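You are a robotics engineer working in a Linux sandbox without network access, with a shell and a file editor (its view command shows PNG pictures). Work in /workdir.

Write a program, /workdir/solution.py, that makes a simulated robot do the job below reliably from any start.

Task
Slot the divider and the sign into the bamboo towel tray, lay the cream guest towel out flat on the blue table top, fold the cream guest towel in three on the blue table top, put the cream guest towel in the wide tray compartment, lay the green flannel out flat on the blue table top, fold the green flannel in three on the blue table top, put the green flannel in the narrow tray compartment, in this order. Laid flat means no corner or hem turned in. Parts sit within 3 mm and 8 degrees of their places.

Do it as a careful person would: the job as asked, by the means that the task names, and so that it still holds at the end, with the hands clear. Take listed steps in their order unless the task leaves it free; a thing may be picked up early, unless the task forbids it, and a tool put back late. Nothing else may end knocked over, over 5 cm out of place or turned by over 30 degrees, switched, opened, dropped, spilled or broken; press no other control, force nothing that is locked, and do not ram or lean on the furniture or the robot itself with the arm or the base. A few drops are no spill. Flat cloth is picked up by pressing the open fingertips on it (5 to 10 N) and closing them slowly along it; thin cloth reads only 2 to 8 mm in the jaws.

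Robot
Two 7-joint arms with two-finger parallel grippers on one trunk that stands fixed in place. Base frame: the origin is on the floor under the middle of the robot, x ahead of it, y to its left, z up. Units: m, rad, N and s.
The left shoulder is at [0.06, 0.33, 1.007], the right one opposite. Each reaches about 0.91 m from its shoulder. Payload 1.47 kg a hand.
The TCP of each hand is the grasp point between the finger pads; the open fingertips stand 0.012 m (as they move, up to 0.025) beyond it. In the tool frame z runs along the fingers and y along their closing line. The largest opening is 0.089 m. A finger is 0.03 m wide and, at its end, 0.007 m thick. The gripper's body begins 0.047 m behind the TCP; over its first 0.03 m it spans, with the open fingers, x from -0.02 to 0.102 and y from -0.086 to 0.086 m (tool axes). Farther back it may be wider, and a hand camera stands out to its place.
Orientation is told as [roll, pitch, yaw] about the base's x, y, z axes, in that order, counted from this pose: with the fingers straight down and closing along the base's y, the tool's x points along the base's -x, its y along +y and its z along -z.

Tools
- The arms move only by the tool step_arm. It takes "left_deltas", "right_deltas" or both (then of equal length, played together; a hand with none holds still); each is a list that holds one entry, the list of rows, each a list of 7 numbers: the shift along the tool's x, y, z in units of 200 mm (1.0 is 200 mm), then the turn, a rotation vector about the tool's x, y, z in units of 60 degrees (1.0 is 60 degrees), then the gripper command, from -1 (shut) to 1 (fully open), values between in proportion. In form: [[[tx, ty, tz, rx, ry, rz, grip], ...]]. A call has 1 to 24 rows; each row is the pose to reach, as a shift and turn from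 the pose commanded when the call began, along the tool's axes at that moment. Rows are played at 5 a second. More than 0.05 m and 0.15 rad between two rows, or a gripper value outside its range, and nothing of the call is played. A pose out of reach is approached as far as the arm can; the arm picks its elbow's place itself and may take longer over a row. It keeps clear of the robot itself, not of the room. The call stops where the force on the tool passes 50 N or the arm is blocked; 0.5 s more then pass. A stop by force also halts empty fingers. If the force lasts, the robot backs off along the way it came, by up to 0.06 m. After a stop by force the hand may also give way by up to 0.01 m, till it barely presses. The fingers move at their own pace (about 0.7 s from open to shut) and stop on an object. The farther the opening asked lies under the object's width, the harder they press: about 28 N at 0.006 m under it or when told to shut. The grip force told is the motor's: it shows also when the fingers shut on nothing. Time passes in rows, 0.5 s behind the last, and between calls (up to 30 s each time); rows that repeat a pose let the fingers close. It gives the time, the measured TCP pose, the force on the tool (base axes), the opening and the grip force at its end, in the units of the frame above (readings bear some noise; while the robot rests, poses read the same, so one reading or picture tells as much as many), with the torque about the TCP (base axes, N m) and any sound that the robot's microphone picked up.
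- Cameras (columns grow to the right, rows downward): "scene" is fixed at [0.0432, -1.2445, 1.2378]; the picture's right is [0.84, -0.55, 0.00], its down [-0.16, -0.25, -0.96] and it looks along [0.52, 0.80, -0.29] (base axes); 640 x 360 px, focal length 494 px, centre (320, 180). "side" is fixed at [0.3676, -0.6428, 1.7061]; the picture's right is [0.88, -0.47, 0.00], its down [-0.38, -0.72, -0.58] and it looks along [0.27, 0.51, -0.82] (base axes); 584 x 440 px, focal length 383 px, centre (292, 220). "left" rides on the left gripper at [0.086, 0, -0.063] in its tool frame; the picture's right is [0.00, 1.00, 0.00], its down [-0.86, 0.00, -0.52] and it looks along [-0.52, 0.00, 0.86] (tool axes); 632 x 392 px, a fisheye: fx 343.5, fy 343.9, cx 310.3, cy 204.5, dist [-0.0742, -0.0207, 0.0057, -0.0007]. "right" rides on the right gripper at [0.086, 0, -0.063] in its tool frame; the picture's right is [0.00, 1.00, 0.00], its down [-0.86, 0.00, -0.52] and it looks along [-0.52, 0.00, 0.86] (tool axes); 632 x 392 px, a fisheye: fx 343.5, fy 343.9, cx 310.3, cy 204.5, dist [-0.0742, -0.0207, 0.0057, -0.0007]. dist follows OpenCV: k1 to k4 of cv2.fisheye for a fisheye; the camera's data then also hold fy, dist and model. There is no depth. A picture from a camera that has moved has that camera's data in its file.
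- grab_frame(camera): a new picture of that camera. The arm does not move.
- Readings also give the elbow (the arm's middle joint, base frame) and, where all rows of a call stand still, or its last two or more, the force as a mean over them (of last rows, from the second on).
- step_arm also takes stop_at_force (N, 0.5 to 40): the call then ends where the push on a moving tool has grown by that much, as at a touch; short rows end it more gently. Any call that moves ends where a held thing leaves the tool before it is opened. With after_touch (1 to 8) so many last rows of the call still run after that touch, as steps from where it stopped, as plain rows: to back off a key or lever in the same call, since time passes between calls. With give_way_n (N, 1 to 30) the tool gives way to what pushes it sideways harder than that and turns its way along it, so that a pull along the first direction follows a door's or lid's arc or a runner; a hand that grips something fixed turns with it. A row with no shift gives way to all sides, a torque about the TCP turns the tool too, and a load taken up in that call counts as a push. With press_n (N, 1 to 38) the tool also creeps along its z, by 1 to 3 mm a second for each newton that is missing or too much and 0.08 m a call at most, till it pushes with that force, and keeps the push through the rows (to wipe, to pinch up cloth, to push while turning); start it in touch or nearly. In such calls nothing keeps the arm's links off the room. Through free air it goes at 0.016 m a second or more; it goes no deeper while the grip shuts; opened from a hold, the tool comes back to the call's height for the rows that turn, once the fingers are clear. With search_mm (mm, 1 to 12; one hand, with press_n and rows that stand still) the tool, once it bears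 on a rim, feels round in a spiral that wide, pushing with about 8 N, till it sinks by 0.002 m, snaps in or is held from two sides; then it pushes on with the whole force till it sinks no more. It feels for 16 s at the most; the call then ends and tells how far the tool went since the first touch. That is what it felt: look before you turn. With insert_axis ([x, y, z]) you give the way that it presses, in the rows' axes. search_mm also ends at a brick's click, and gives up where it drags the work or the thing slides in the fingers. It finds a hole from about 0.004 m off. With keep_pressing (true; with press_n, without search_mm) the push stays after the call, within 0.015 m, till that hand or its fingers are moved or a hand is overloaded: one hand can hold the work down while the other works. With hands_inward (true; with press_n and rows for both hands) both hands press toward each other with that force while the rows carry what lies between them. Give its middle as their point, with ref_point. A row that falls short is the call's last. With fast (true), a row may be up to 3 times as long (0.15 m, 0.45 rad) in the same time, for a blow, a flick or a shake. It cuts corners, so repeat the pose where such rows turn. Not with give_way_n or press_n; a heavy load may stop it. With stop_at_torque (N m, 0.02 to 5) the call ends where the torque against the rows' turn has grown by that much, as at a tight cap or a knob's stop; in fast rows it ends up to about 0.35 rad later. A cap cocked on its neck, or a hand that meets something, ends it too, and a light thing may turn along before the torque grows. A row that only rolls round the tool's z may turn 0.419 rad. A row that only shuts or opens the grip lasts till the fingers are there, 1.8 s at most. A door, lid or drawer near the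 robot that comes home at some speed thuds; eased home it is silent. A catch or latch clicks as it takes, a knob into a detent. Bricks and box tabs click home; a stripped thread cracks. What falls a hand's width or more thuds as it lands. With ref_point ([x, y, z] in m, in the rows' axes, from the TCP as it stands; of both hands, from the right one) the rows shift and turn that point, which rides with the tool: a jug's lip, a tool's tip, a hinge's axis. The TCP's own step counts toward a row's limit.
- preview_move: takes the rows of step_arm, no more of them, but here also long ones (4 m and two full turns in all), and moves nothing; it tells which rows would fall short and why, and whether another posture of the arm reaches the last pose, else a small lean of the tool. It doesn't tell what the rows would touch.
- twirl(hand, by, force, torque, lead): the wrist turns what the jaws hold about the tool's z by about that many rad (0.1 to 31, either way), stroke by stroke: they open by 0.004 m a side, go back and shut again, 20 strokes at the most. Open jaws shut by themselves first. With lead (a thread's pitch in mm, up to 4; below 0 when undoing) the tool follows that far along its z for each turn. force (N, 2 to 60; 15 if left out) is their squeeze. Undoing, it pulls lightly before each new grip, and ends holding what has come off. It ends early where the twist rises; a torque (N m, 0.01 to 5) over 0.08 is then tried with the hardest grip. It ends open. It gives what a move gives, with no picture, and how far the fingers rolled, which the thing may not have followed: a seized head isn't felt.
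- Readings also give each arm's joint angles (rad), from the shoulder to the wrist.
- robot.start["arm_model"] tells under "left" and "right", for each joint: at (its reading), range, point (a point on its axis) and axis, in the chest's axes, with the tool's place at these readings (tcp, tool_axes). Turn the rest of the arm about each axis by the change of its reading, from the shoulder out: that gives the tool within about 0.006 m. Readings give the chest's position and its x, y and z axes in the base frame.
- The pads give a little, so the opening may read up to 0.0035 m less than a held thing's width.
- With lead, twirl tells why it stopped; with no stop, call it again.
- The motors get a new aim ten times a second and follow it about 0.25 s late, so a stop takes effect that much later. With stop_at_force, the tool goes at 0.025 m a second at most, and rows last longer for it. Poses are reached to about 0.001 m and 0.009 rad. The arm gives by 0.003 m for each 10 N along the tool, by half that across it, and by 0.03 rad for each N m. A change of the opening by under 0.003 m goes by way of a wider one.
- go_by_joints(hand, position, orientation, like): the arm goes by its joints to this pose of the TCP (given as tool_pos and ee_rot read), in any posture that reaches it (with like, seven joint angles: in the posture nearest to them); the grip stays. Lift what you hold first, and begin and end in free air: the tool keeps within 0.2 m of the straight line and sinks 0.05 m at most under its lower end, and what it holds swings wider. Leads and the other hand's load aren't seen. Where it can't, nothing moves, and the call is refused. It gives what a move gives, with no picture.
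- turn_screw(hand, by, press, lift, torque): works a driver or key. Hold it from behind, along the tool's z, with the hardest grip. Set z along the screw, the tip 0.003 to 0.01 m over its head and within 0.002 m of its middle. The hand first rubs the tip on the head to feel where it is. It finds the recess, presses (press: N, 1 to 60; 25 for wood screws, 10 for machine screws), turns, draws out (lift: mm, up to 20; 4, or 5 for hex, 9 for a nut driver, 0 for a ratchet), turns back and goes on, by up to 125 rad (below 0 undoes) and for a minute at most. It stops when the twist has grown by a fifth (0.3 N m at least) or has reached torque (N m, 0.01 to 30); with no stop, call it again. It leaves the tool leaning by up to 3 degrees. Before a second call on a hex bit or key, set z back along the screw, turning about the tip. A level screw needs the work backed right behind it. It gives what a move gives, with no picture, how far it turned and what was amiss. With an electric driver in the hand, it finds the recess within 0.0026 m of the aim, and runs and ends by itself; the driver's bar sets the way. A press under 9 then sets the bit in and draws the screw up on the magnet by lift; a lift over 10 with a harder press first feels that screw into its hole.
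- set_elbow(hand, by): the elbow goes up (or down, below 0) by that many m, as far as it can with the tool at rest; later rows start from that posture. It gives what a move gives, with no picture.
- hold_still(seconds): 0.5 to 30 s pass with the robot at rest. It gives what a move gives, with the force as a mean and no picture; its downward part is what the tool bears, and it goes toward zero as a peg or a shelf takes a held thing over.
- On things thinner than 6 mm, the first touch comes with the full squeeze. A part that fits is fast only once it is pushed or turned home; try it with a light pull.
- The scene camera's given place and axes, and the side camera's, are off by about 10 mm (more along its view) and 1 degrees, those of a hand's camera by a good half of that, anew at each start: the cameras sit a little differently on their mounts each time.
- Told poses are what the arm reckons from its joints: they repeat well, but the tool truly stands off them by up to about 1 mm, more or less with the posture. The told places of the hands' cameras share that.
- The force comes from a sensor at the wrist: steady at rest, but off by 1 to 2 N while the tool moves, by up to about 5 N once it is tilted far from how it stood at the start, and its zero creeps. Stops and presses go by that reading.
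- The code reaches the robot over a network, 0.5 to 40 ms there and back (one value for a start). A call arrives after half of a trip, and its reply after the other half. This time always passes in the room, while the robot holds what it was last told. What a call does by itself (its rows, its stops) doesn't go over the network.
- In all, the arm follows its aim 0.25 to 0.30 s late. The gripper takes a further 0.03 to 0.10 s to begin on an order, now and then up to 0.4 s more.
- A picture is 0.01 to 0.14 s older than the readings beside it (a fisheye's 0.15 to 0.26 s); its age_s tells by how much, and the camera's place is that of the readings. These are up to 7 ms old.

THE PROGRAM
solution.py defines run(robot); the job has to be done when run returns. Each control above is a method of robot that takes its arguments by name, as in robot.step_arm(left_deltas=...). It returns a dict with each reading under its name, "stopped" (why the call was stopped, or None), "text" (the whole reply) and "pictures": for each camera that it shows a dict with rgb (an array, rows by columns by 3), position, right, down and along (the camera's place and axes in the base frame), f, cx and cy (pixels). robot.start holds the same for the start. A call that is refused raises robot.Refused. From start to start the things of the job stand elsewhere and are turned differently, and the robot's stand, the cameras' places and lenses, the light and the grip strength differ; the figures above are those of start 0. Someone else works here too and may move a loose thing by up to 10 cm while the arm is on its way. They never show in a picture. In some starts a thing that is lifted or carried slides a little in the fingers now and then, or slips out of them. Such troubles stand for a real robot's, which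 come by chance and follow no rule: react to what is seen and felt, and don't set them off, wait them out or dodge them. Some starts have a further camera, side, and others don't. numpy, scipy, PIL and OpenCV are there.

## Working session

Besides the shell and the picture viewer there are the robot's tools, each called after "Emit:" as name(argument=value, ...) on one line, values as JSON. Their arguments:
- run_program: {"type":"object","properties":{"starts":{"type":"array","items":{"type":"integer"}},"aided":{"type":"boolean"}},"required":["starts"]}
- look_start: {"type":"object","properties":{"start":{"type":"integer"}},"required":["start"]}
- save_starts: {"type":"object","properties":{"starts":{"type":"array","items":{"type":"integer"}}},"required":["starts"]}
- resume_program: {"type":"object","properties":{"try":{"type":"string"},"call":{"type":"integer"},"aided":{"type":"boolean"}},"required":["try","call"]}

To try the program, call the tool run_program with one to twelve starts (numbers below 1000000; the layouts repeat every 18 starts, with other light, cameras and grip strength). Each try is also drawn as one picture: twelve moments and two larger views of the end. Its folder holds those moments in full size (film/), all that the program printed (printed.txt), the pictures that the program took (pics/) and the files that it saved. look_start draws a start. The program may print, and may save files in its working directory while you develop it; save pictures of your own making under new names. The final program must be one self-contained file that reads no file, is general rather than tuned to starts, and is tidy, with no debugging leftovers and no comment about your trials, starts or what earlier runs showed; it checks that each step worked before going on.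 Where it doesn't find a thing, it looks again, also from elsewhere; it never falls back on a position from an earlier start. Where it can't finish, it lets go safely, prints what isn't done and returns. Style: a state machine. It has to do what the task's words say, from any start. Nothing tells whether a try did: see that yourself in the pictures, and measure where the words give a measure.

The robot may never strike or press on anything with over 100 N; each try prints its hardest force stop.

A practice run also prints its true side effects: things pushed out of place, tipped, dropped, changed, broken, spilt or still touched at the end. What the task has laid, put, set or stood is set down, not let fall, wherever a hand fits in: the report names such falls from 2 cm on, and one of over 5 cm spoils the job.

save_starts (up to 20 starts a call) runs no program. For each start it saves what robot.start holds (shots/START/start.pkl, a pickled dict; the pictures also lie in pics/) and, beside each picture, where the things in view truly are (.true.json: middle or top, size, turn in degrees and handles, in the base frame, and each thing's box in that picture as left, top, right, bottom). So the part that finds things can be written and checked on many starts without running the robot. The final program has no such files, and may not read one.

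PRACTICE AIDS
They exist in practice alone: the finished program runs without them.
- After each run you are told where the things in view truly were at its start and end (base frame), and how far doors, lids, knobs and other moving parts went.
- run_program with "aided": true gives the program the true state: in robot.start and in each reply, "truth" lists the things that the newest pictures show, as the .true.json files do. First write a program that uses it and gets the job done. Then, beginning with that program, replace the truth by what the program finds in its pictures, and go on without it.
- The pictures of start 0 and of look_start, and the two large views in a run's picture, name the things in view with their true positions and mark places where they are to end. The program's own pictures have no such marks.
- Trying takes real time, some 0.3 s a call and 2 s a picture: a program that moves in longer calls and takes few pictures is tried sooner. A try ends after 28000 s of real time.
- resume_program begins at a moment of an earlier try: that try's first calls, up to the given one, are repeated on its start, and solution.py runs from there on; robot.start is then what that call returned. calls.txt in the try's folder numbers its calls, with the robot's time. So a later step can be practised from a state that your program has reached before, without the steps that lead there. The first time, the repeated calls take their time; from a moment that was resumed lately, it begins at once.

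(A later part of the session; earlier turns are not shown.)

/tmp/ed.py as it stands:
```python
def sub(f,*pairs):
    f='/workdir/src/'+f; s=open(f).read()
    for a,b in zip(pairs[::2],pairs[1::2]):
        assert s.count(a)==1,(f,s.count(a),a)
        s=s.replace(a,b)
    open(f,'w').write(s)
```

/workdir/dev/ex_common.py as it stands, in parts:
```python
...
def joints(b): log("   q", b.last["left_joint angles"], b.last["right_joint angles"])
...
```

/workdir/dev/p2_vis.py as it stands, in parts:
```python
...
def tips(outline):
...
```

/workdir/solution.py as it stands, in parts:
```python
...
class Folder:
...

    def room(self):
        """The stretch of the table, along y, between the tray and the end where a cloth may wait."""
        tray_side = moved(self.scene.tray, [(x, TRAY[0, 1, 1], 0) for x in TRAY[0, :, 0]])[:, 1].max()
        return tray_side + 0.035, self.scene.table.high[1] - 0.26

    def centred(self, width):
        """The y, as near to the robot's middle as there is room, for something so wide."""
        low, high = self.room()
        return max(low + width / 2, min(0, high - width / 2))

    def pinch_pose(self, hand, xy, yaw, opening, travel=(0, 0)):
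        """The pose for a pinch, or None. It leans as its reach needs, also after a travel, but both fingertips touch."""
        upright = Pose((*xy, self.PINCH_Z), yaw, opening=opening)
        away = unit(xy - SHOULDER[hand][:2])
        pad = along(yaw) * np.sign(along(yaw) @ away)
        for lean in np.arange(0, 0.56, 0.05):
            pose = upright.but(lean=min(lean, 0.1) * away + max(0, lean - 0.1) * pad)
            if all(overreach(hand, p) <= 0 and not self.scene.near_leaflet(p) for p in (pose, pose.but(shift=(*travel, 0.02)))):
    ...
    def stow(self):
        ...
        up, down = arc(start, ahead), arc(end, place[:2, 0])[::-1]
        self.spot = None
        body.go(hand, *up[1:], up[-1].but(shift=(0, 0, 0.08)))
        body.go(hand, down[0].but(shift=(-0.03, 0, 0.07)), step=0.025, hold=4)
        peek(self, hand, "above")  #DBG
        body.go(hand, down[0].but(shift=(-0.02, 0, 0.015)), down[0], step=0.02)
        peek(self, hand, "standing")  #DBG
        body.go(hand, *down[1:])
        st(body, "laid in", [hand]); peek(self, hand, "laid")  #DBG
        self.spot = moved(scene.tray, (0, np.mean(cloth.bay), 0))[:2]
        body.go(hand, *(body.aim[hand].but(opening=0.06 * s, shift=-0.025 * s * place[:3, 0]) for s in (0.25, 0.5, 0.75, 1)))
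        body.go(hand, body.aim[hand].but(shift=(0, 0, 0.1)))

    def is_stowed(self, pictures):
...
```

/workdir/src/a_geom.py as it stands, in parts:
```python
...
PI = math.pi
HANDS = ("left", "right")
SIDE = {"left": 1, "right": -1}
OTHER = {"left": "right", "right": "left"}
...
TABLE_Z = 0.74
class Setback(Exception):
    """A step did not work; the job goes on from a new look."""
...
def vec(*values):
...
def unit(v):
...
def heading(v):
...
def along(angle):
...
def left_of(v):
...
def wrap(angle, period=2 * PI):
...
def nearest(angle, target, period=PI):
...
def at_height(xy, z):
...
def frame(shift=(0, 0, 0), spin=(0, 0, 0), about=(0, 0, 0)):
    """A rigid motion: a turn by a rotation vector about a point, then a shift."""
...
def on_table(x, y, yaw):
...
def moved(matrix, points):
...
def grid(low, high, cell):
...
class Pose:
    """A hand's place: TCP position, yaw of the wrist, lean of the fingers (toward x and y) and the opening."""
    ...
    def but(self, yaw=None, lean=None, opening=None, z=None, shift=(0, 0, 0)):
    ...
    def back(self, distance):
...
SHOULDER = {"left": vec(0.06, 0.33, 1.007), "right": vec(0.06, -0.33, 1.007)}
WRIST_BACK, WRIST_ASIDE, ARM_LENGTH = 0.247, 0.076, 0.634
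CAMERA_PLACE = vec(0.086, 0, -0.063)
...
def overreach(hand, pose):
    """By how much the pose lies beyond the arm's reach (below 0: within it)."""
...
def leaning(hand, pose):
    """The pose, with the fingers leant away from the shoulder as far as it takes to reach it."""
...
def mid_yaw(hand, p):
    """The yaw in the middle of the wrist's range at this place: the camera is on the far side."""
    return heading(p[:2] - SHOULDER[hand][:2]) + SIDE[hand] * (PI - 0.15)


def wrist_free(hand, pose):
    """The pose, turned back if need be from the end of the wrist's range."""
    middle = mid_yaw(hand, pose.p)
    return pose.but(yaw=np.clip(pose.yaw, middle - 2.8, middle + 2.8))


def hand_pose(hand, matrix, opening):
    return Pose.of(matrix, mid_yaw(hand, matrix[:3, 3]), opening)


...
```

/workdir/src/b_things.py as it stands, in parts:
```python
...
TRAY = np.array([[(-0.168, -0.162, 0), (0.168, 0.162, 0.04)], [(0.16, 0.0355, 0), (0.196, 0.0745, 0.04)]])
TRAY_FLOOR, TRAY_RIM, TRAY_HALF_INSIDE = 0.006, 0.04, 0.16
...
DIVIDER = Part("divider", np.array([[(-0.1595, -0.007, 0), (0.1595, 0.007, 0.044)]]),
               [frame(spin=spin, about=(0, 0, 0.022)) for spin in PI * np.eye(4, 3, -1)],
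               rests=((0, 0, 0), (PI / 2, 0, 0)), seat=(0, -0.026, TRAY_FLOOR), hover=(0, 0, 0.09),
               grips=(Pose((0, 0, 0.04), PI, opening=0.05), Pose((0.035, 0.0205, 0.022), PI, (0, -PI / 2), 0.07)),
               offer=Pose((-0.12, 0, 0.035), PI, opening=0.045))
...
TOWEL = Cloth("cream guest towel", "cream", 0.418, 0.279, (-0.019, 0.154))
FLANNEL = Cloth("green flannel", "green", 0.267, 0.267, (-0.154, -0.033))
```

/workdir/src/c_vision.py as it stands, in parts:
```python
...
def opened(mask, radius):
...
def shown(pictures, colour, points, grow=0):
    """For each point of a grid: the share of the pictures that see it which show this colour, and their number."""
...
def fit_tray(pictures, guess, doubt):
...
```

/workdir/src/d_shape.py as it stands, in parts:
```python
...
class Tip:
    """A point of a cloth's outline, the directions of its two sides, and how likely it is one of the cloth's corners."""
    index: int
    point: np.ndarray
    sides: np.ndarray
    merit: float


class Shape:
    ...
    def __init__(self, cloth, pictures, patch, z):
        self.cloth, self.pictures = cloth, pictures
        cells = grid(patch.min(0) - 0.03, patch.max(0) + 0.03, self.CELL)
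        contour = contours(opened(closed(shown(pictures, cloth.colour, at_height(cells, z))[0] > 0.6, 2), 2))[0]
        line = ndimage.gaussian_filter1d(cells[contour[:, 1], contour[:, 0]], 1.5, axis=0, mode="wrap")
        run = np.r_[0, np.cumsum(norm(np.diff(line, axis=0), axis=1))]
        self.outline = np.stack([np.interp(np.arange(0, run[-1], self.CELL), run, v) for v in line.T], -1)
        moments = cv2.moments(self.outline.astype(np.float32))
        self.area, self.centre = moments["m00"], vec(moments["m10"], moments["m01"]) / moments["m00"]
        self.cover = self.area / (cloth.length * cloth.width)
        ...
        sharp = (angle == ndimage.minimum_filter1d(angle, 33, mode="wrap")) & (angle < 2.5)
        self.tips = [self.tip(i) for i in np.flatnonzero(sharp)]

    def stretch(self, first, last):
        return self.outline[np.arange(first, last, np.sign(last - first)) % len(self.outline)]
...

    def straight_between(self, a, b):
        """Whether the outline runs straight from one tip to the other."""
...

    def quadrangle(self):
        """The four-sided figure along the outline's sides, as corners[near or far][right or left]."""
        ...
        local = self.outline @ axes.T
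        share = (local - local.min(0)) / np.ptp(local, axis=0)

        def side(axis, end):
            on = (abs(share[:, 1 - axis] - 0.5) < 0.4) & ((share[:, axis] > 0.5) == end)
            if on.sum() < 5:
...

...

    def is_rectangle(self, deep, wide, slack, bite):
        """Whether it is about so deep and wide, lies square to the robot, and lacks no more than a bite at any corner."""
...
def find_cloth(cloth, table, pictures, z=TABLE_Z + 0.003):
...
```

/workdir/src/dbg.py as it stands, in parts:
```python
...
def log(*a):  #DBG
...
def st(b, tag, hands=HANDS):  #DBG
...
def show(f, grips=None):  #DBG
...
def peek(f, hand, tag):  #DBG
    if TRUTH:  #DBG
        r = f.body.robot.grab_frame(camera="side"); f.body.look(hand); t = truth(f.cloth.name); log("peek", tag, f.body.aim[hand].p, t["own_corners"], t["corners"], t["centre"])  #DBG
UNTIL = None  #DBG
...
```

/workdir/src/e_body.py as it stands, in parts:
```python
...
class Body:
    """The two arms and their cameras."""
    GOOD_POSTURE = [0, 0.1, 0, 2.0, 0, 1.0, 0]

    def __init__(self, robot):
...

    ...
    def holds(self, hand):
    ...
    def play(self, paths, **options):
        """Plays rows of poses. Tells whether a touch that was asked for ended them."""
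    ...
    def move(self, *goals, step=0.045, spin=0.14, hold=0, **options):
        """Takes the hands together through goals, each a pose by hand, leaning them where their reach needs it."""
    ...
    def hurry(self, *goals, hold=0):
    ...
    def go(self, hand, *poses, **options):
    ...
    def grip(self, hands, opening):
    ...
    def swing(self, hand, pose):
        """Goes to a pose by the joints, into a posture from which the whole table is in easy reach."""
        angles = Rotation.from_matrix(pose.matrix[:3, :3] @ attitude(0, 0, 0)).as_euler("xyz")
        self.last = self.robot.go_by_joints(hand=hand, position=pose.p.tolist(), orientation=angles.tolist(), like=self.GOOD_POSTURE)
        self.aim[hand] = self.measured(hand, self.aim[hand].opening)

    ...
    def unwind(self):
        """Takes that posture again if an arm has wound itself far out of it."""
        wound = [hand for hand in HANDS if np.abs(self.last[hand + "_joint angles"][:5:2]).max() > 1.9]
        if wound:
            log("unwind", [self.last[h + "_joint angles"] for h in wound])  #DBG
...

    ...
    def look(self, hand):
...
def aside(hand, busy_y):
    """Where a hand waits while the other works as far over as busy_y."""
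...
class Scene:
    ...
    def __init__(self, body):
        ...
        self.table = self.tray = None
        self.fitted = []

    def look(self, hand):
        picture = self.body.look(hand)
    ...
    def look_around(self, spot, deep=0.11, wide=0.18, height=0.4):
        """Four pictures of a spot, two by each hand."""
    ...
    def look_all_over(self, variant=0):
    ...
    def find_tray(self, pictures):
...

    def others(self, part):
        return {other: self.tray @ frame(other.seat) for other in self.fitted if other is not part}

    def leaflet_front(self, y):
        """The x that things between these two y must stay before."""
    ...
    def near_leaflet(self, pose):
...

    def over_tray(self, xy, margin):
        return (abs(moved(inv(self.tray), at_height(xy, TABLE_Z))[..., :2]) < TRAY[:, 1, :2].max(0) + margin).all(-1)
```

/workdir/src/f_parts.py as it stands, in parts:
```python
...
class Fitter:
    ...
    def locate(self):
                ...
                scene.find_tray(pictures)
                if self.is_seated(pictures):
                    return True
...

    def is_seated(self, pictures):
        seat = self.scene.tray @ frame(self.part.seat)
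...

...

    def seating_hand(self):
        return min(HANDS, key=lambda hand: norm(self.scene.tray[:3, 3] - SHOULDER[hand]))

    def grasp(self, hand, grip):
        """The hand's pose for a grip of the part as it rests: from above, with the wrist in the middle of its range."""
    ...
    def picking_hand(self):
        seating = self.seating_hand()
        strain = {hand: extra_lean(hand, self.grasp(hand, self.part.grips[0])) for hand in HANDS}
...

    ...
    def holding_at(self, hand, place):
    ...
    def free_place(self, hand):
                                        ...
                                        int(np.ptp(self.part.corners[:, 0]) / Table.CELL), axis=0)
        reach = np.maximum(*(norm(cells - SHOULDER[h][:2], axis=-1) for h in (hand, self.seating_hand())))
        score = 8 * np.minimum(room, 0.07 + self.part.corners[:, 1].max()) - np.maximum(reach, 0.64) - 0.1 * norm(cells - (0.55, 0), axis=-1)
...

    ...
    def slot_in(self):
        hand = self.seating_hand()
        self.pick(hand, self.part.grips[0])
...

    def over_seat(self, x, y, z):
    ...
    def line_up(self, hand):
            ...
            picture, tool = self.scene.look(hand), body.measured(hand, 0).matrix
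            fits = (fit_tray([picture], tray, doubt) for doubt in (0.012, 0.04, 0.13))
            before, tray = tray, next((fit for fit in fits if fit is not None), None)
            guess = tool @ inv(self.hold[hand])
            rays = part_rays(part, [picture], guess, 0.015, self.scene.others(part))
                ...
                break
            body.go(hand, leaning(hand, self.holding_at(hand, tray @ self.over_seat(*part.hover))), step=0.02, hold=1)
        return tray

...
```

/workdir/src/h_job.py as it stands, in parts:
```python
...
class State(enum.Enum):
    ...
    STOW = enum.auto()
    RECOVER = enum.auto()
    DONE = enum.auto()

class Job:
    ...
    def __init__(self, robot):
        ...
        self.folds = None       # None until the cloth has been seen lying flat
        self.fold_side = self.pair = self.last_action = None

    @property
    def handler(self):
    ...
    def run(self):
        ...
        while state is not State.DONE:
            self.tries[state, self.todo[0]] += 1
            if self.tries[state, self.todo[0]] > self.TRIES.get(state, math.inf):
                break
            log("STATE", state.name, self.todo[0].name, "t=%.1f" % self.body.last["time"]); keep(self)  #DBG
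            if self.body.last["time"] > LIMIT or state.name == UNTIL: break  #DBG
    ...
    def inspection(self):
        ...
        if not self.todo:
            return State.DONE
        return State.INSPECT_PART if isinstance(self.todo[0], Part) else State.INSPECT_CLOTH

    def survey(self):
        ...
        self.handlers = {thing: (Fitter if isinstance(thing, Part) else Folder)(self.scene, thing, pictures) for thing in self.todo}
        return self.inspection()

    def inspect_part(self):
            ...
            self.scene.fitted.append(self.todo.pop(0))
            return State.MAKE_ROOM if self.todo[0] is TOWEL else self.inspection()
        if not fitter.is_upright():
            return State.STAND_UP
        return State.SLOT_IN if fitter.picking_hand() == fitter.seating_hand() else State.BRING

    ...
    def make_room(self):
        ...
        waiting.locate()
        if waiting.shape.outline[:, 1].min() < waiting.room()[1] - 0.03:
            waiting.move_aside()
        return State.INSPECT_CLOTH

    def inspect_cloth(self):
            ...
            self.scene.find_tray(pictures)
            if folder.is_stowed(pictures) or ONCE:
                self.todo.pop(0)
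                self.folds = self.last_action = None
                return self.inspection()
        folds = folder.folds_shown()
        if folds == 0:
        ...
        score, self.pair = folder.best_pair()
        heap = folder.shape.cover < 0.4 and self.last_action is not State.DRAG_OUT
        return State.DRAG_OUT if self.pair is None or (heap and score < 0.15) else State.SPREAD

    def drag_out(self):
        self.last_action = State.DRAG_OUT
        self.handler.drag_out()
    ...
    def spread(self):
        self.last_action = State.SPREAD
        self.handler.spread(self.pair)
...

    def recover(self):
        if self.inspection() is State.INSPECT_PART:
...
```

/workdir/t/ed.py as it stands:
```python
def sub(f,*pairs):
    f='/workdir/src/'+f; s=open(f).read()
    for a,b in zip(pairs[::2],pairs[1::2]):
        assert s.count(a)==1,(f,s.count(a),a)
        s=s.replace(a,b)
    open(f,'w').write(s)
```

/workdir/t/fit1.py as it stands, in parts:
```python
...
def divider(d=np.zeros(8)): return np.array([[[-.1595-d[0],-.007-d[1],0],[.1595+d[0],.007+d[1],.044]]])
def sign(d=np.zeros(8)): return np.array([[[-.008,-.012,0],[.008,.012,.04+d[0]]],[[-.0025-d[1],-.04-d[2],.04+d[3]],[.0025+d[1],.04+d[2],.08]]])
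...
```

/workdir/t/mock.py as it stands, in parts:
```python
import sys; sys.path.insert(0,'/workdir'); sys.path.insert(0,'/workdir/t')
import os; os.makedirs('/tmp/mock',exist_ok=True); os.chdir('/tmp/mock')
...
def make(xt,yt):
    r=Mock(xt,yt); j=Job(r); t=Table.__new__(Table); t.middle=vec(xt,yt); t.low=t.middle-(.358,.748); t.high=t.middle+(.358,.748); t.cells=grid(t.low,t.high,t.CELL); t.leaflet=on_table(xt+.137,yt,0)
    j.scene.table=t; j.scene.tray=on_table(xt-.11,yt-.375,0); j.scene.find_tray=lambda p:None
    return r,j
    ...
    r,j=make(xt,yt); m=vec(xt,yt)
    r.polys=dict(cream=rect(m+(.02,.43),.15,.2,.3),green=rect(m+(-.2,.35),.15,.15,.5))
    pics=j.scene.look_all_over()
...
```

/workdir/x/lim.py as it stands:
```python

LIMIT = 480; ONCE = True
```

```bash
cd /workdir; cp -r src src_013; python3 - <<'E'
import sys; sys.path.insert(0,'t')
from ed import sub
sub('a_geom.py','SIDE[hand] * (PI - 0.15)','SIDE[hand] * (PI - 0.5)','middle - 2.8, middle + 2.8','middle - 2.7, middle + 2.7',
'''def hand_pose(hand, matrix, opening):''','''def clearance(poses):
    """The gap between the two hands and forearms, each taken as a chain of balls."""
    chains = []
    for hand, pose in poses.items():
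        balls = moved(leaning(hand, pose).matrix, [CAMERA_PLACE, (0, 0.03, -0.07), (0, -0.03, -0.07), (0, 0, -0.16), (0, 0, -WRIST_BACK)])
        to_elbow = along(heading(SHOULDER[hand] - balls[-1]) - 0.35 * SIDE[hand])
        chains.append(np.r_[balls, [balls[-1] + (*(back * to_elbow), up) for back, up in ((0.076, 0), (0.15, 0.03), (0.23, 0.06))]])
    radii = vec(0.03, 0.04, 0.04, 0.045, 0.055, 0.055, 0.05, 0.05)
    return (norm(chains[0][:, None] - chains[1], axis=-1) - radii - radii[:, None]).min()


def hand_pose(hand, matrix, opening):''')
sub('e_body.py','GOOD_POSTURE = [0, 0.1, 0, 2.0, 0, 1.0, 0]','ELBOW_OUT = [-1.67, 0.88, 2.09, 2.13, -0.73, 1.56, 0.5]','like=self.GOOD_POSTURE','like=self.ELBOW_OUT',
'into a posture from which the whole table is in easy reach','into a posture that leaves room for the other arm',
'''        wound = [hand for hand in HANDS if np.abs(self.last[hand + "_joint angles"][:5:2]).max() > 1.9]
''','''        joints = {hand: self.last[hand + "_joint angles"] for hand in HANDS}
        log("posture", *joints.values())  #DBG
        wound = [hand for hand, q in joints.items() if q[1] * math.sin(q[2]) < 0.3 or q[1] < 0 or np.abs(q[:5:2]).max() > 2.75]
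''',
'''        self.fitted = []
''','''        self.fitted = []
        self.waiting = None     # the shape of a cloth that waits at the table's left end
''',
'''    def others(self, part):''','''    def tray_in(self, picture):
        """The tray's place as one picture shows it, or None."""
        fits = (fit_tray([picture], self.tray, doubt) for doubt in (0.012, 0.04, 0.13))
        return next((fit for fit in fits if fit is not None), None)

    def others(self, part):''',
'''    def over_tray(self, xy, margin):''','''    def room(self):
        """The free stretch of the table along y, from the tray to its left."""
        tray_side = moved(self.tray, [(x, TRAY[0, 1, 1], 0) for x in TRAY[0, :, 0]])[:, 1].max()
        return tray_side + 0.035, (self.waiting.outline[:, 1].min() if self.waiting else self.table.high[1]) - 0.04

    def centred(self, width):
        """The y, as near to the robot's middle as there is room, for something so wide."""
        low, high = self.room()
        return max(low + width / 2, min(0, high - width / 2))

    def to_wood(self, xy):
        """How far a point is from the tray's walls and the divider."""
        x, y = moved(inv(self.tray), at_height(xy, TABLE_Z)).T[:2]
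        to_wall = abs(np.maximum(abs(x), abs(y)) - TRAY_HALF_INSIDE)
        return np.where(self.over_tray(xy, 0), np.minimum(to_wall, abs(y - DIVIDER.seat[1])), to_wall)

    def over_tray(self, xy, margin):''')
sub('f_parts.py','''            fits = (fit_tray([picture], tray, doubt) for doubt in (0.012, 0.04, 0.13))
            before, tray = tray, next((fit for fit in fits if fit is not None), None)
''','''            before, tray = tray, self.scene.tray_in(picture)
''','body.go(hand, leaning(hand, self.holding_at(hand, tray @ self.over_seat(*part.hover))), step=0.02, hold=1)','body.go(hand, self.holding_at(hand, tray @ self.over_seat(*part.hover)), step=0.02, hold=1)')
sub('d_shape.py','''    merit: float
''','''    merit: float
    on_diagonal: bool = False
''','''        self.tips = [self.tip(i) for i in np.flatnonzero(sharp)]
''','''        self.tips = [self.tip(i) for i in np.flatnonzero(sharp)]
        self.mark_diagonal()
''','''    def straight_between(self, a, b):''','''    def mark_diagonal(self):
        """Two tips that lie farther apart than a hem is long are opposite corners."""
        ends = max(itertools.combinations(self.tips, 2), key=lambda tips: norm(tips[0].point - tips[1].point), default=None)
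        if ends and norm(ends[0].point - ends[1].point) > self.cloth.length + 0.02:
            for tip in ends:
                tip.merit, tip.on_diagonal = tip.merit + 0.03, True

    def straight_between(self, a, b):''',
'''        share = (local - local.min(0)) / np.ptp(local, axis=0)
''','''        share = (local - local.min(0)) / np.ptp(local, axis=0)
        tangent = unit(np.roll(local, -6, 0) - np.roll(local, 6, 0))
''','''< 0.4) & ((share[:, axis] > 0.5) == end)''','''< 0.4) & ((share[:, axis] > 0.5) == end) & (abs(tangent[:, axis]) < 0.5)''')
E
cat > src/g_cloth.py <<'E'
# ---------------------------------------------------------------- the cloths

PINCH_Z = TABLE_Z + 0.029      # the TCP's height when the fingers press on one layer


@dataclass
class Pinch:
    """The open hand's pose, the side whose finger stays still, and the way that the hem runs to the other hand."""
    pose: Pose
    inward: np.ndarray
    hem: np.ndarray = None

    def closing(self, pose, share):
        return pose.but(opening=self.pose.opening * (1 - share), shift=(*(self.inward * share * self.pose.opening / 2), 0))


class Pair:
    """Both hands' pinches of a cloth, and how they turn to hold it square before the robot."""

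    def __init__(self, *pinches):
        self.pinches = dict(zip(HANDS, pinches))
        self.shut = {hand: pinch.closing(pinch.pose, 1) for hand, pinch in self.pinches.items()}
        left, right = (self.shut[hand].p[:2] for hand in HANDS)
        self.middle, self.span = at_height((left + right) / 2, TABLE_Z + 0.12), norm(left - right) - 0.01
        self.slew = wrap(PI / 2 - heading(left - right))
        self.twist = {hand: self.slew + wrap(heading(SIDE[hand] * (right - left)) - heading(pinch.hem))
                      for hand, pinch in self.pinches.items()}

    def poses(self, middle, span, turned=1.0):
        half = span / 2 * vec(*along(PI / 2 - (1 - turned) * self.slew), 0)
        return {hand: wrist_free(hand, Pose(middle + SIDE[hand] * half, pose.yaw + turned * self.twist[hand], opening=0))
                for hand, pose in self.shut.items()}

    def rising(self, top):
        return [self.poses(self.middle + s * (top - self.middle), self.span, s) for s in np.linspace(0, 1, 6)]

    def ease(self, top, last):
        """From 0 to 1: how well the hands can lift the cloth to the top and lay it down to the last place."""
        opened_up = {hand: pinch.pose for hand, pinch in self.pinches.items()}
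        if any(clearance(poses) < 0.02 for poses in (opened_up, self.shut, *self.rising(top))):
            return 0
        laid = self.poses(last, self.span)
        return math.exp(-sum(2 * norm(pinch.pose.lean) + 2 * abs(pinch.pose.yaw + self.twist[hand] - laid[hand].yaw)
                             + abs(pinch.hem @ pinch.inward) for hand, pinch in self.pinches.items()))


class Folder:
    """Finds a cloth, lays it out, folds it and puts it into its compartment."""

    def __init__(self, scene, cloth, pictures):
        self.scene, self.body, self.cloth = scene, scene.body, cloth
        self.shape = find_cloth(cloth, scene.table, pictures)
        self.spot = self.shape and self.shape.centre
        self.diagonal = math.hypot(cloth.length, cloth.width)
        self.luck = np.random.default_rng(0)

    def locate(self):
        scene = self.scene
        for variant in (0, 1, 0, 1):
            close = self.spot is not None
            pictures = scene.look_around(self.spot, height=0.42) if close else scene.look_all_over(variant)
            self.shape = find_cloth(self.cloth, scene.table, pictures)
            was, self.spot = self.spot, self.shape and self.shape.centre
            if self.shape and close and norm(self.spot - was) < 0.15:
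                show(self)  #DBG
                return pictures
        raise Setback(f"the {self.cloth.name} is not in sight")

    def plan_pinch(self, hand, xy, yaw, opening, inward=(0, 0), travel=0.0):
        """A pinch, or None. It leans as its reach needs, also after a travel inward, but so that both fingertips touch."""
        upright = Pose((*xy, PINCH_Z), yaw, opening=opening)
        away = unit(xy - SHOULDER[hand][:2])
        pad = along(yaw) * np.sign(along(yaw) @ away)
        for lean in np.arange(0, 0.56, 0.05):
            pose = upright.but(lean=min(lean, 0.1) * away + max(0, lean - 0.1) * pad)
            ends = pose, pose.but(shift=(*(vec(*inward) * (travel + opening / 2)), 0.02))
            if all(overreach(hand, end) <= 0 and not self.scene.near_leaflet(end) for end in ends):
                return Pinch(pose, vec(*inward)) if xy[0] > self.scene.table.low[0] + 0.012 else None
        return None

    def tip_pinches(self, hand, tip, toward):
        """The ways to pinch a tip, first those over the side that runs toward a point."""
        sides = sorted(tip.sides, key=lambda side: -side @ (toward - tip.point))
        for side, other in (sides, sides[::-1]):
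            inward = left_of(side) * np.sign(left_of(side) @ other)
            slant = np.clip((side @ other) / (inward @ other), -0.5, 1.2)
            xy = tip.point + 0.019 * inward + 0.02 * (1 + slant) * side
            middle = mid_yaw(hand, xy)
            for turn in sorted((wrap(heading(way * side) - middle) for way in (1, -1)), key=abs):
                free = abs(turn) < 2.6 and not self.scene.over_tray(xy, 0.03)
                if free and (pinch := self.plan_pinch(hand, xy, middle + turn, 0.038, inward)):
                    yield Pinch(pinch.pose, inward, sides[0])

    def middle_pinch(self):
        """A wide pinch well inside the cloth, clear of the tray's walls and the divider, and its hand."""
        outline = self.shape.outline[::5].astype(np.float32)
        points = grid(outline.min(0), outline.max(0), 0.01).reshape(-1, 2)
        depth = np.array([cv2.pointPolygonTest(outline, tuple(p), True) for p in points])
        room = np.minimum(depth, self.scene.to_wood(points) - 0.04)
        points, room = points[room > 0.005], room[room > 0.005]
        for xy in points[np.argsort(self.luck.normal(-room, 0.003))]:
            hand = min(HANDS, key=lambda h: norm(xy - SHOULDER[h][:2]))
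            if pinch := self.plan_pinch(hand, xy, heading(xy - SHOULDER[hand][:2]) + SIDE[hand] * PI, 0.055):
                return hand, pinch
        raise Setback(f"the {self.cloth.name} is out of reach")

    def approach(self, pinches, height):
        waiting = {OTHER[hand]: aside(OTHER[hand], pinch.pose.p[1]) for hand, pinch in pinches.items()}
        self.body.hurry({**waiting, **{hand: pinch.pose.but(z=TABLE_Z + 0.16) for hand, pinch in pinches.items()}},
                        {**waiting, **{hand: pinch.pose.back(height) for hand, pinch in pinches.items()}})

    def pinch(self, pinches, height, force=7):
        """Feels down to the cloth from a height, presses the fingertips on it and closes them."""
        body = self.body
        show(self, {h: p.pose for h, p in pinches.items()})  #DBG
        self.approach(pinches, height)
        body.play({hand: [body.aim[hand]] * int(height / 0.0032) for hand in pinches}, press_n=force)
        shares = np.r_[0, 0, np.linspace(0, 1, 7), 1]
        body.play({hand: [pinch.closing(body.aim[hand], s) for s in shares] for hand, pinch in pinches.items()}, press_n=force)
        st(body, "pinch", pinches); log("joints", *[body.last[h + "_joint angles"] for h in HANDS])  #DBG
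        if not all(body.holds(hand) for hand in pinches):
            raise Setback(f"a pinch missed the {self.cloth.name}")

    def release(self, hands, opening, away):
        body = self.body
        body.grip(hands, opening)
        body.move(*({hand: body.aim[hand].but(shift=(*away, z)) for hand in hands} for z in (0.035, 0.1)))

    def move_aside(self):
        """Slides the heap to the table's end, to make room."""
        body, table = self.body, self.scene.table
        hand, pinch = self.middle_pinch()
        self.pinch({hand: pinch}, 0.06)
        start = body.aim[hand]
        shift = vec(table.low[0] + 0.17 - self.spot[0], table.high[1] - 0.025 - self.shape.outline[:, 1].max())
        self.spot = self.spot + shift
        body.go(hand, *(start.but(shift=(*(s * shift), z)) for s, z in ((0, 0.04), (1, 0.04), (1, 0.01))))
        self.release([hand], 0.07, (0, 0))

    def drag_out(self):
        """Lifts the cloth by one point until it hangs free, and draws it out along the table."""
        body, scene, shape = self.body, self.scene, self.shape
        choices = [(tip.merit * norm(tip.point - shape.centre) ** 3 * self.luck.lognormal(0.3 * SIDE[hand] - 2 * norm(pinch.pose.lean), 0.3),
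                    hand, pinch) for tip in shape.tips for hand in HANDS for pinch in self.tip_pinches(hand, tip, shape.centre)]
        hand, pinch = max(choices, key=lambda choice: choice[0])[1:] if choices else self.middle_pinch()
        self.pinch({hand: pinch}, 0.04 if choices else 0.07)
        start, hang = body.aim[hand], self.diagonal - 0.025
        x, last = scene.table.low[0] + 0.21, scene.centred(hang) - hang / 2 + 0.04
        first = min(last + hang + 0.1, scene.room()[1], SHOULDER[hand][1] + 0.62)
        way = [start.but(z=TABLE_Z + 0.2), start.but(z=TABLE_Z + hang + 0.06, shift=(x - start.p[0], 0, 0))]
        way += [Pose((x, first + s * (last - first), PINCH_Z + 0.01 + hang * (1 - drop)), start.yaw, opening=0)
                for s, drop in ((0, 0), (0.35, 0.17), (0.65, 0.5), (1, 1))]
        self.spot = vec(x, last + hang / 2)
        waiting = aside(OTHER[hand], min(last, start.p[1]) if hand == "left" else max(first, start.p[1]))
        body.move(*({hand: wrist_free(hand, pose), OTHER[hand]: waiting} for pose in way))
        st(body, "dragged", [hand])  #DBG
        self.release([hand], 0.035, (0, -0.01))

    def promise(self, a, b):
        """How likely it is that two tips are the ends of a hem, best of a long one."""
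        cloth, distance = self.cloth, norm(a.point - b.point)
        if distance > cloth.length + 0.025:
            fit = 0.05
        elif distance > cloth.length - 0.06 and self.shape.straight_between(a, b):
            fit = 3
        else:
            fit = min(1, distance / cloth.width)
        return a.merit * b.merit * fit * (8 if a.on_diagonal != b.on_diagonal else 1)

    def spreading_places(self, span):
        """Where the middle between the hands is to be: for drawing the cloth taut, and at last on the table."""
        cloth, near = self.cloth, self.scene.table.low[0]
        return (vec(near + 0.24, self.scene.centred(cloth.length + 0.02), PINCH_Z + min(cloth.length, self.diagonal - 0.5 * span) + 0.03),
                vec(max(near + 0.075, 0.31), self.scene.centred(span + 0.05), PINCH_Z + 0.009))

    def best_pair(self):
        """The most promising way to take the cloth by two tips: its score and the Pair, if there is one."""
        ranked = [(self.promise(a, b) * self.luck.lognormal(0, 0.3), a, b) for a, b in itertools.permutations(self.shape.tips, 2)
                  if norm(a.point - b.point) > 0.17 and unit(a.point - b.point)[1] > -0.15]
        best = (0, None)
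        for promise, a, b in sorted(ranked, key=lambda choice: -choice[0]):
            if promise > best[0]:
                for pinches in itertools.product(self.tip_pinches("left", a, b.point), self.tip_pinches("right", b, a.point)):
                    pair = Pair(*pinches)
                    best = max(best, (promise * pair.ease(*self.spreading_places(pair.span)), pair), key=lambda choice: choice[0])
        log("pair", best[0])  #DBG
        return best

    def spread(self, pair):
        """Lifts the cloth by two tips, draws it taut between them, and lays it down toward the robot."""
        body, cloth = self.body, self.cloth
        self.pinch(pair.pinches, 0.025)
        top = self.spreading_places(pair.span)[0]
        self.spot = top[:2] - (0.04, 0)
        body.move(*pair.rising(top), hold=4)
        span = self.draw_taut(pair, top)
        hang = cloth.width if span > 0.75 * cloth.length else cloth.length
        last = self.spreading_places(span)[1]
        first = vec(self.scene.leaflet_front(last[1] + vec(-span, span) / 2) - 0.045, last[1], PINCH_Z + hang - 0.01)
        body.move(pair.poses(first + (0, 0, 0.01), span), pair.poses(first, span), step=0.03, hold=3)
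        # Where the table is not deep enough, the spare length goes into a pleat rather than into a turned hem.
        roomy = first[0] - last[0] > hang + 0.01
        way = ((0.35, 0.17), (0.6, 0.44), (0.85, 0.78), (1, 1)) if roomy else ((0.33, 0.17), (0.42, 0.35), (0.42, 0.85), (1, 1))
        body.move(*(pair.poses(first + (last - first) * (s, 0, drop), span) for s, drop in way), step=0.038)
        st(body, "laid")  #DBG
        self.release(HANDS, 0.03, (-0.02, 0))

    def draw_taut(self, pair, middle):
        """Parts the hands in small steps until the cloth pulls. Gives the span at which it is just straight."""
        def pull():
            return -sum(SIDE[hand] * self.body.last[hand + "_mean force"][1] for hand in HANDS) / 2

        slack, span = pull(), pair.span
        F = []  #DBG
        while span < self.diagonal - 0.05:
            span += 0.018
            self.body.move(pair.poses(middle, span), hold=2)
            F.append(round(pull() - slack, 2))  #DBG
            if not all(self.body.holds(hand) for hand in HANDS):
                raise Setback(f"the {self.cloth.name} slipped from a hand")
            if pull() - slack > 0.6:
                break
        log("taut", pair.span, span, F)  #DBG
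        return span - min(0.014, 0.004 + 0.004 * (pull() - slack))

    def folds_shown(self):
        """How many folds the cloth shows if it lies as a neat rectangle, else None."""
        cloth, shape = self.cloth, self.shape
        if shape.cover > 0.8:
            return 0 if shape.is_rectangle(cloth.width, cloth.length, 0.016, 0.011) and shape.cover > 0.965 else None
        folds = 1 if shape.cover > 0.52 else 2
        return folds if shape.is_rectangle(cloth.width, cloth.length * (3 - folds) / 3, 0.027, 0.022) else None

    def fold(self, side, folds_before):
        """Lays a third of the cloth over, by the two corners on its left (side 1) or right (-1)."""
        body, cloth = self.body, self.cloth
        own = "left" if side > 0 else "right"
        near, far = self.shape.quadrangle()[:, (side + 1) // 2]
        hem = unit(far - near)
        inward = -side * left_of(hem)
        travel = cloth.length * 2 / 3 - 0.085 + 0.01 * folds_before
        pinches = {hand: self.plan_pinch(hand, corner + 0.02 * inward, nearest(heading(hem), SIDE[hand] * PI), 0.036, inward, travel)
                   for hand, corner in ((own, far - 0.022 * hem), (OTHER[own], near + 0.022 * hem))}
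        if not all(pinches.values()):
            return self.slide(-side)
        self.pinch(pinches, 0.008)
        rise = 0.014 + 0.007 * folds_before
        body.play({hand: [pose.but(shift=(*(inward * travel * (1 - math.cos(a)) / 2), 0.39 * travel * math.sin(a) + rise * a / PI))
                          for a in np.linspace(0, PI, 15)[1:]] for hand, pose in body.aim.items()})
        st(body, "over")  #DBG
        self.release(HANDS, 0.03, 0.02 * inward)

    def slide(self, side):
        """Draws the cloth to its left (side 1) or right (-1) under the fingertips, so that both hands reach its other end."""
        body, corners = self.body, self.shape.quadrangle()
        edge = corners[:, (side + 1) // 2].mean(0)
        distance = min(0.2, side * (self.scene.room()[(side + 1) // 2] - edge[1]))
        hand = "left" if side > 0 else "right"
        touch = self.plan_pinch(hand, edge - (0, side * 0.03), SIDE[hand] * PI / 2, 0.07)
        if touch is None or distance < 0.02:
            raise Setback(f"the {self.cloth.name} lies out of reach")
        self.approach({hand: touch}, 0.015)
        way = np.r_[np.zeros(7), np.linspace(0, side * distance, 14)]
        body.play({hand: [body.aim[hand].but(shift=(0, y, 0)) for y in way]}, press_n=5)
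        self.spot = self.spot + (0, side * distance)
        body.go(hand, body.aim[hand].but(shift=(0, 0, 0.1)))

    def near_end(self):
        """Where the folded cloth is taken, and the way from there to its far end."""
        near, far = self.shape.quadrangle().mean(1)
        return near + 0.03 * unit(far - near), unit(far - near)

    def arc(self, low, ahead):
        """The poses through which the folded cloth's near end rises over its far end."""
        radius = self.cloth.width - 0.055
        return [low.but(shift=radius * vec(*(ahead * (1 - math.cos(a))), math.sin(a))) for a in np.linspace(0, 0.46 * PI, 13)]

    def stow(self):
        """Lifts the folded cloth by its near end, stands its far end in the compartment and lays it down."""
        body, scene, cloth = self.body, self.scene, self.cloth
        hand = scene.hand_at_tray()
        xy, ahead = self.near_end()
        pinch = self.plan_pinch(hand, xy, heading(ahead) + SIDE[hand] * PI / 2, 0.06, ahead)
        if pinch is None:
            return self.slide(SIDE[hand])
        self.pinch({hand: pinch}, 0.06 if scene.over_tray(xy, 0.03) else 0.025, force=9)
        self.spot = None
        up = self.arc(body.aim[hand], ahead)
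        body.go(hand, *up[1:], up[-1].but(shift=(0, 0, 0.08)))
        slant = 0
        for attempts_left in (3, 2, 1, 0):
            place = scene.tray @ frame((0.072 - cloth.width / 2, np.mean(cloth.bay), 0), (0, 0, slant))
            end = Pose((*place[:2, 3], PINCH_Z + TRAY_FLOOR + 0.013), heading(place[:2, 0]) + SIDE[hand] * PI / 2, opening=0)
            down = self.arc(end, 0.9 * place[:2, 0])[::-1]
            above = down[0].but(shift=(-0.03, 0, 0.07))
            body.go(hand, above, step=0.025, hold=4)
            tray = scene.tray_in(scene.look(hand))
            peek(self, hand, "above")  #DBG
            if attempts_left and tray is not None and norm((tray - scene.tray)[:2, 3]) > 0.01:
                scene.tray = on_table(*tray[:2, 3], heading(tray[:2, 0]))
                continue
            body.go(hand, down[0].but(shift=(-0.02, 0, 0.015)), *down[:8], step=0.028)
            miss = self.off_middle(scene.look(hand))
            log("miss", miss); peek(self, hand, "half")  #DBG
            if abs(miss) < 0.007 or not attempts_left:
                break
            slant = np.clip(slant - miss / (0.7 * cloth.width), -0.25, 0.25)
            body.go(hand, *down[6::-1], above)
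        body.go(hand, *down[8:])
        st(body, "laid in", [hand]); peek(self, hand, "laid")  #DBG
        self.spot = moved(scene.tray, (0, np.mean(cloth.bay), 0))[:2]
        body.go(hand, *(end.but(opening=0.06 * s, shift=-0.025 * s * place[:3, 0]) for s in (0.25, 0.5, 0.75, 1)))
        body.go(hand, body.aim[hand].but(shift=(0, 0, 0.1)))

    def off_middle(self, picture):
        """How far the far end of the half-laid cloth lies to the left of its compartment's middle."""
        cells = grid((0.06, -0.12), (0.11, 0.121), 0.002)
        points = moved(self.scene.tray, at_height(cells + (0, np.mean(self.cloth.bay)), 0.025))
        share = shown([picture], self.cloth.colour, points)[0]
        return (share * cells[..., 1]).sum() / (share.sum() + 1)

    def is_in_place(self, pictures):
        cloth, tray = self.cloth, self.scene.tray
        inside = grid((-TRAY_HALF_INSIDE, cloth.bay[0]), (TRAY_HALF_INSIDE, cloth.bay[1]), 0.004)
        covered = (shown(pictures, cloth.colour, moved(tray, at_height(inside, 0.02)))[0] > 0.4).sum() * 0.004 ** 2
        around = grid((-0.3, -0.3), (0.3, 0.3), 0.004)
        beyond = (abs(around - (0, np.mean(cloth.bay))) > (TRAY_HALF_INSIDE + 0.005, np.ptp(cloth.bay) / 2 + 0.005)).any(-1)
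        spilt = opened(shown(pictures, cloth.colour, moved(tray, at_height(around, TRAY_RIM)))[0] > 0.7, 1)[beyond].sum() * 0.004 ** 2
        log("stowed", covered / (cloth.length * cloth.width / 3), spilt)  #DBG
        return covered > 0.8 * cloth.length * cloth.width / 3 and spilt < 0.0004


E
python3 - <<'E'
import sys; sys.path.insert(0,'/workdir/t')
from ed import sub
sub('f_parts.py','''    def seating_hand(self):
        return min(HANDS, key=lambda hand: norm(self.scene.tray[:3, 3] - SHOULDER[hand]))

''','','seating = self.seating_hand()','seating = self.scene.hand_at_tray()','(hand, self.seating_hand())','(hand, scene.hand_at_tray())','hand = self.seating_hand()','hand = self.scene.hand_at_tray()',
'if self.is_seated(pictures)','if self.is_in_place(pictures)','def is_seated(','def is_in_place(')
sub('e_body.py','''    def others(self, part):''','''    def hand_at_tray(self):
        return min(HANDS, key=lambda hand: norm(self.tray[:3, 3] - SHOULDER[hand]))

    def others(self, part):''')
sub('h_job.py','fitter.seating_hand()','self.scene.hand_at_tray()',
'''    RECOVER = enum.auto()
''','''    CHECK_ALL = enum.auto()
    RECOVER = enum.auto()
''',
'''        self.fold_side = self.pair = self.last_action = None
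''','''        self.spreads = None     # counted from the last drag
        self.fold_side = self.pair = None
''',
'''            self.tries[state, self.todo[0]] += 1
            if self.tries[state, self.todo[0]] > self.TRIES.get(state, math.inf):
                break
            log("STATE", state.name, self.todo[0].name,''','''            step = (state, *self.todo[:1])
            self.tries[step] += 1
            if self.tries[step] > self.TRIES.get(state, math.inf):
                break
            log("STATE", state.name, self.todo and self.todo[0].name,''',
'''            return State.DONE
        return State.INSPECT_PART if isinstance(self.todo[0], Part) else State.INSPECT_CLOTH
''','''            return State.CHECK_ALL
        if self.todo == [TOWEL, FLANNEL] and not self.scene.waiting:
            return State.MAKE_ROOM
        return State.INSPECT_PART if isinstance(self.todo[0], Part) else State.INSPECT_CLOTH
''',
'return State.MAKE_ROOM if self.todo[0] is TOWEL else self.inspection()','return self.inspection()',
'''        if waiting.shape.outline[:, 1].min() < waiting.room()[1] - 0.03:
            waiting.move_aside()
        return State.INSPECT_CLOTH
''','''        ys = self.scene.table.high[1] - waiting.shape.outline[:, 1]
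        if ys.max() > 0.28 and ys.min() > 0.08 and self.tries[State.MAKE_ROOM, TOWEL] < 4:
            waiting.move_aside()
        else:
            self.scene.waiting = waiting.shape
        return self.inspection()
''',
'''            if folder.is_stowed(pictures) or ONCE:
                self.todo.pop(0)
                self.folds = self.last_action = None
                return self.inspection()
''','''            if folder.is_in_place(pictures):
                self.todo.pop(0)
                self.folds = self.spreads = self.scene.waiting = None
                return self.inspection()
            if self.scene.to_wood(folder.near_end()[0]) < 0.036:
                self.folds = None
''',
'''        heap = folder.shape.cover < 0.4 and self.last_action is not State.DRAG_OUT
        return State.DRAG_OUT if self.pair is None or (heap and score < 0.15) else State.SPREAD
''','''        heap = self.spreads is None and folder.shape.cover < 0.4 and score < 0.15
        stuck = (self.spreads or 0) >= 3 and folder.shape.cover < 0.62
        return State.DRAG_OUT if self.pair is None or heap or stuck else State.SPREAD
''','self.last_action = State.DRAG_OUT','self.spreads = 0','self.last_action = State.SPREAD','self.spreads = (self.spreads or 0) + 1',
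'''    def recover(self):''','''    def check_all(self):
        pictures = self.scene.look_around(self.scene.tray[:2, 3])
        self.scene.find_tray(pictures)
        self.todo = [thing for thing, handler in self.handlers.items() if not handler.is_in_place(pictures)]
        return State.INSPECT_CLOTH if self.todo and isinstance(self.todo[0], Cloth) else State.DONE

    def recover(self):''')
E
sed -i 's/r = f.body.robot.grab_frame(camera="side"); f.body.look(hand); t/t/; s/, t\["corners"\], t\["centre"\]/, t["centre"]/' src/dbg.py; sed -i 's/; peek(self, hand, "laid")//' src/g_cloth.py
sed -i "s/j.scene.find_tray=lambda p:None/j.scene.find_tray=lambda p:None; j.scene.tray_in=lambda p:None/; s/green=rect(m+(-.2,.35)/green=rect(m+(-.2,.6)/" t/mock.py
echo '
LIMIT = 620' > x/lim.py; ./mk.sh x/lim.py; time python3 t/mock.py | grep -v '^--'
```

```text
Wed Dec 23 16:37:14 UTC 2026
===== 0.72 -0.2
posture [0, 0, 0, 0, 0, 0, 0.8489] [0, 0, 0, 0, 0, 0, 0.2977]
unwind [[0, 0, 0, 0, 0, 0, 0.8489], [0, 0, 0, 0, 0, 0, 0.2977]]Traceback (most recent call last):
  File "/workdir/t/mock.py", line 58, in <module>
    pics=j.scene.look_all_over()
  File "/workdir/solution.py", line 838, in look_all_over
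    return self.look_around(self.table.middle - (0.1, 0), 0.18, 0.3 + 0.12 * variant, 0.52 - 0.07 * variant)
           ~~~~~~~~~~~~~~~~^^^^^^^^^^^^^^^^^^^^^^^^^^^^^^^^^^^^^^^^^^^^^^^^^^^^^^^^^^^^^^^^^^^^^^^^^^^^^^^^^
  File "/workdir/solution.py", line 834, in look_around
    self.body.unwind()
    ~~~~~~~~~~~~~~~~^^
  File "/workdir/solution.py", line 778, in unwind
    self.take_posture(wound)
    ~~~~~~~~~~~~~~~~~^^^^^^^
  File "/workdir/solution.py", line 768, in take_posture
    self.swing(hand, REST[hand])
    ~~~~~~~~~~^^^^^^^^^^^^^^^^^^
  File "/workdir/solution.py", line 763, in swing
    self.last = self.robot.go_by_joints(hand=hand, position=pose.p.tolist(), orientation=angles.tolist(), like=self.ELBOW_OUT)
                ^^^^^^^^^^^^^^^^^^^^^^^
AttributeError: 'Mock' object has no attribute 'go_by_joints'

real	0m2.011s
user	0m1.137s
sys	0m0.174s
```

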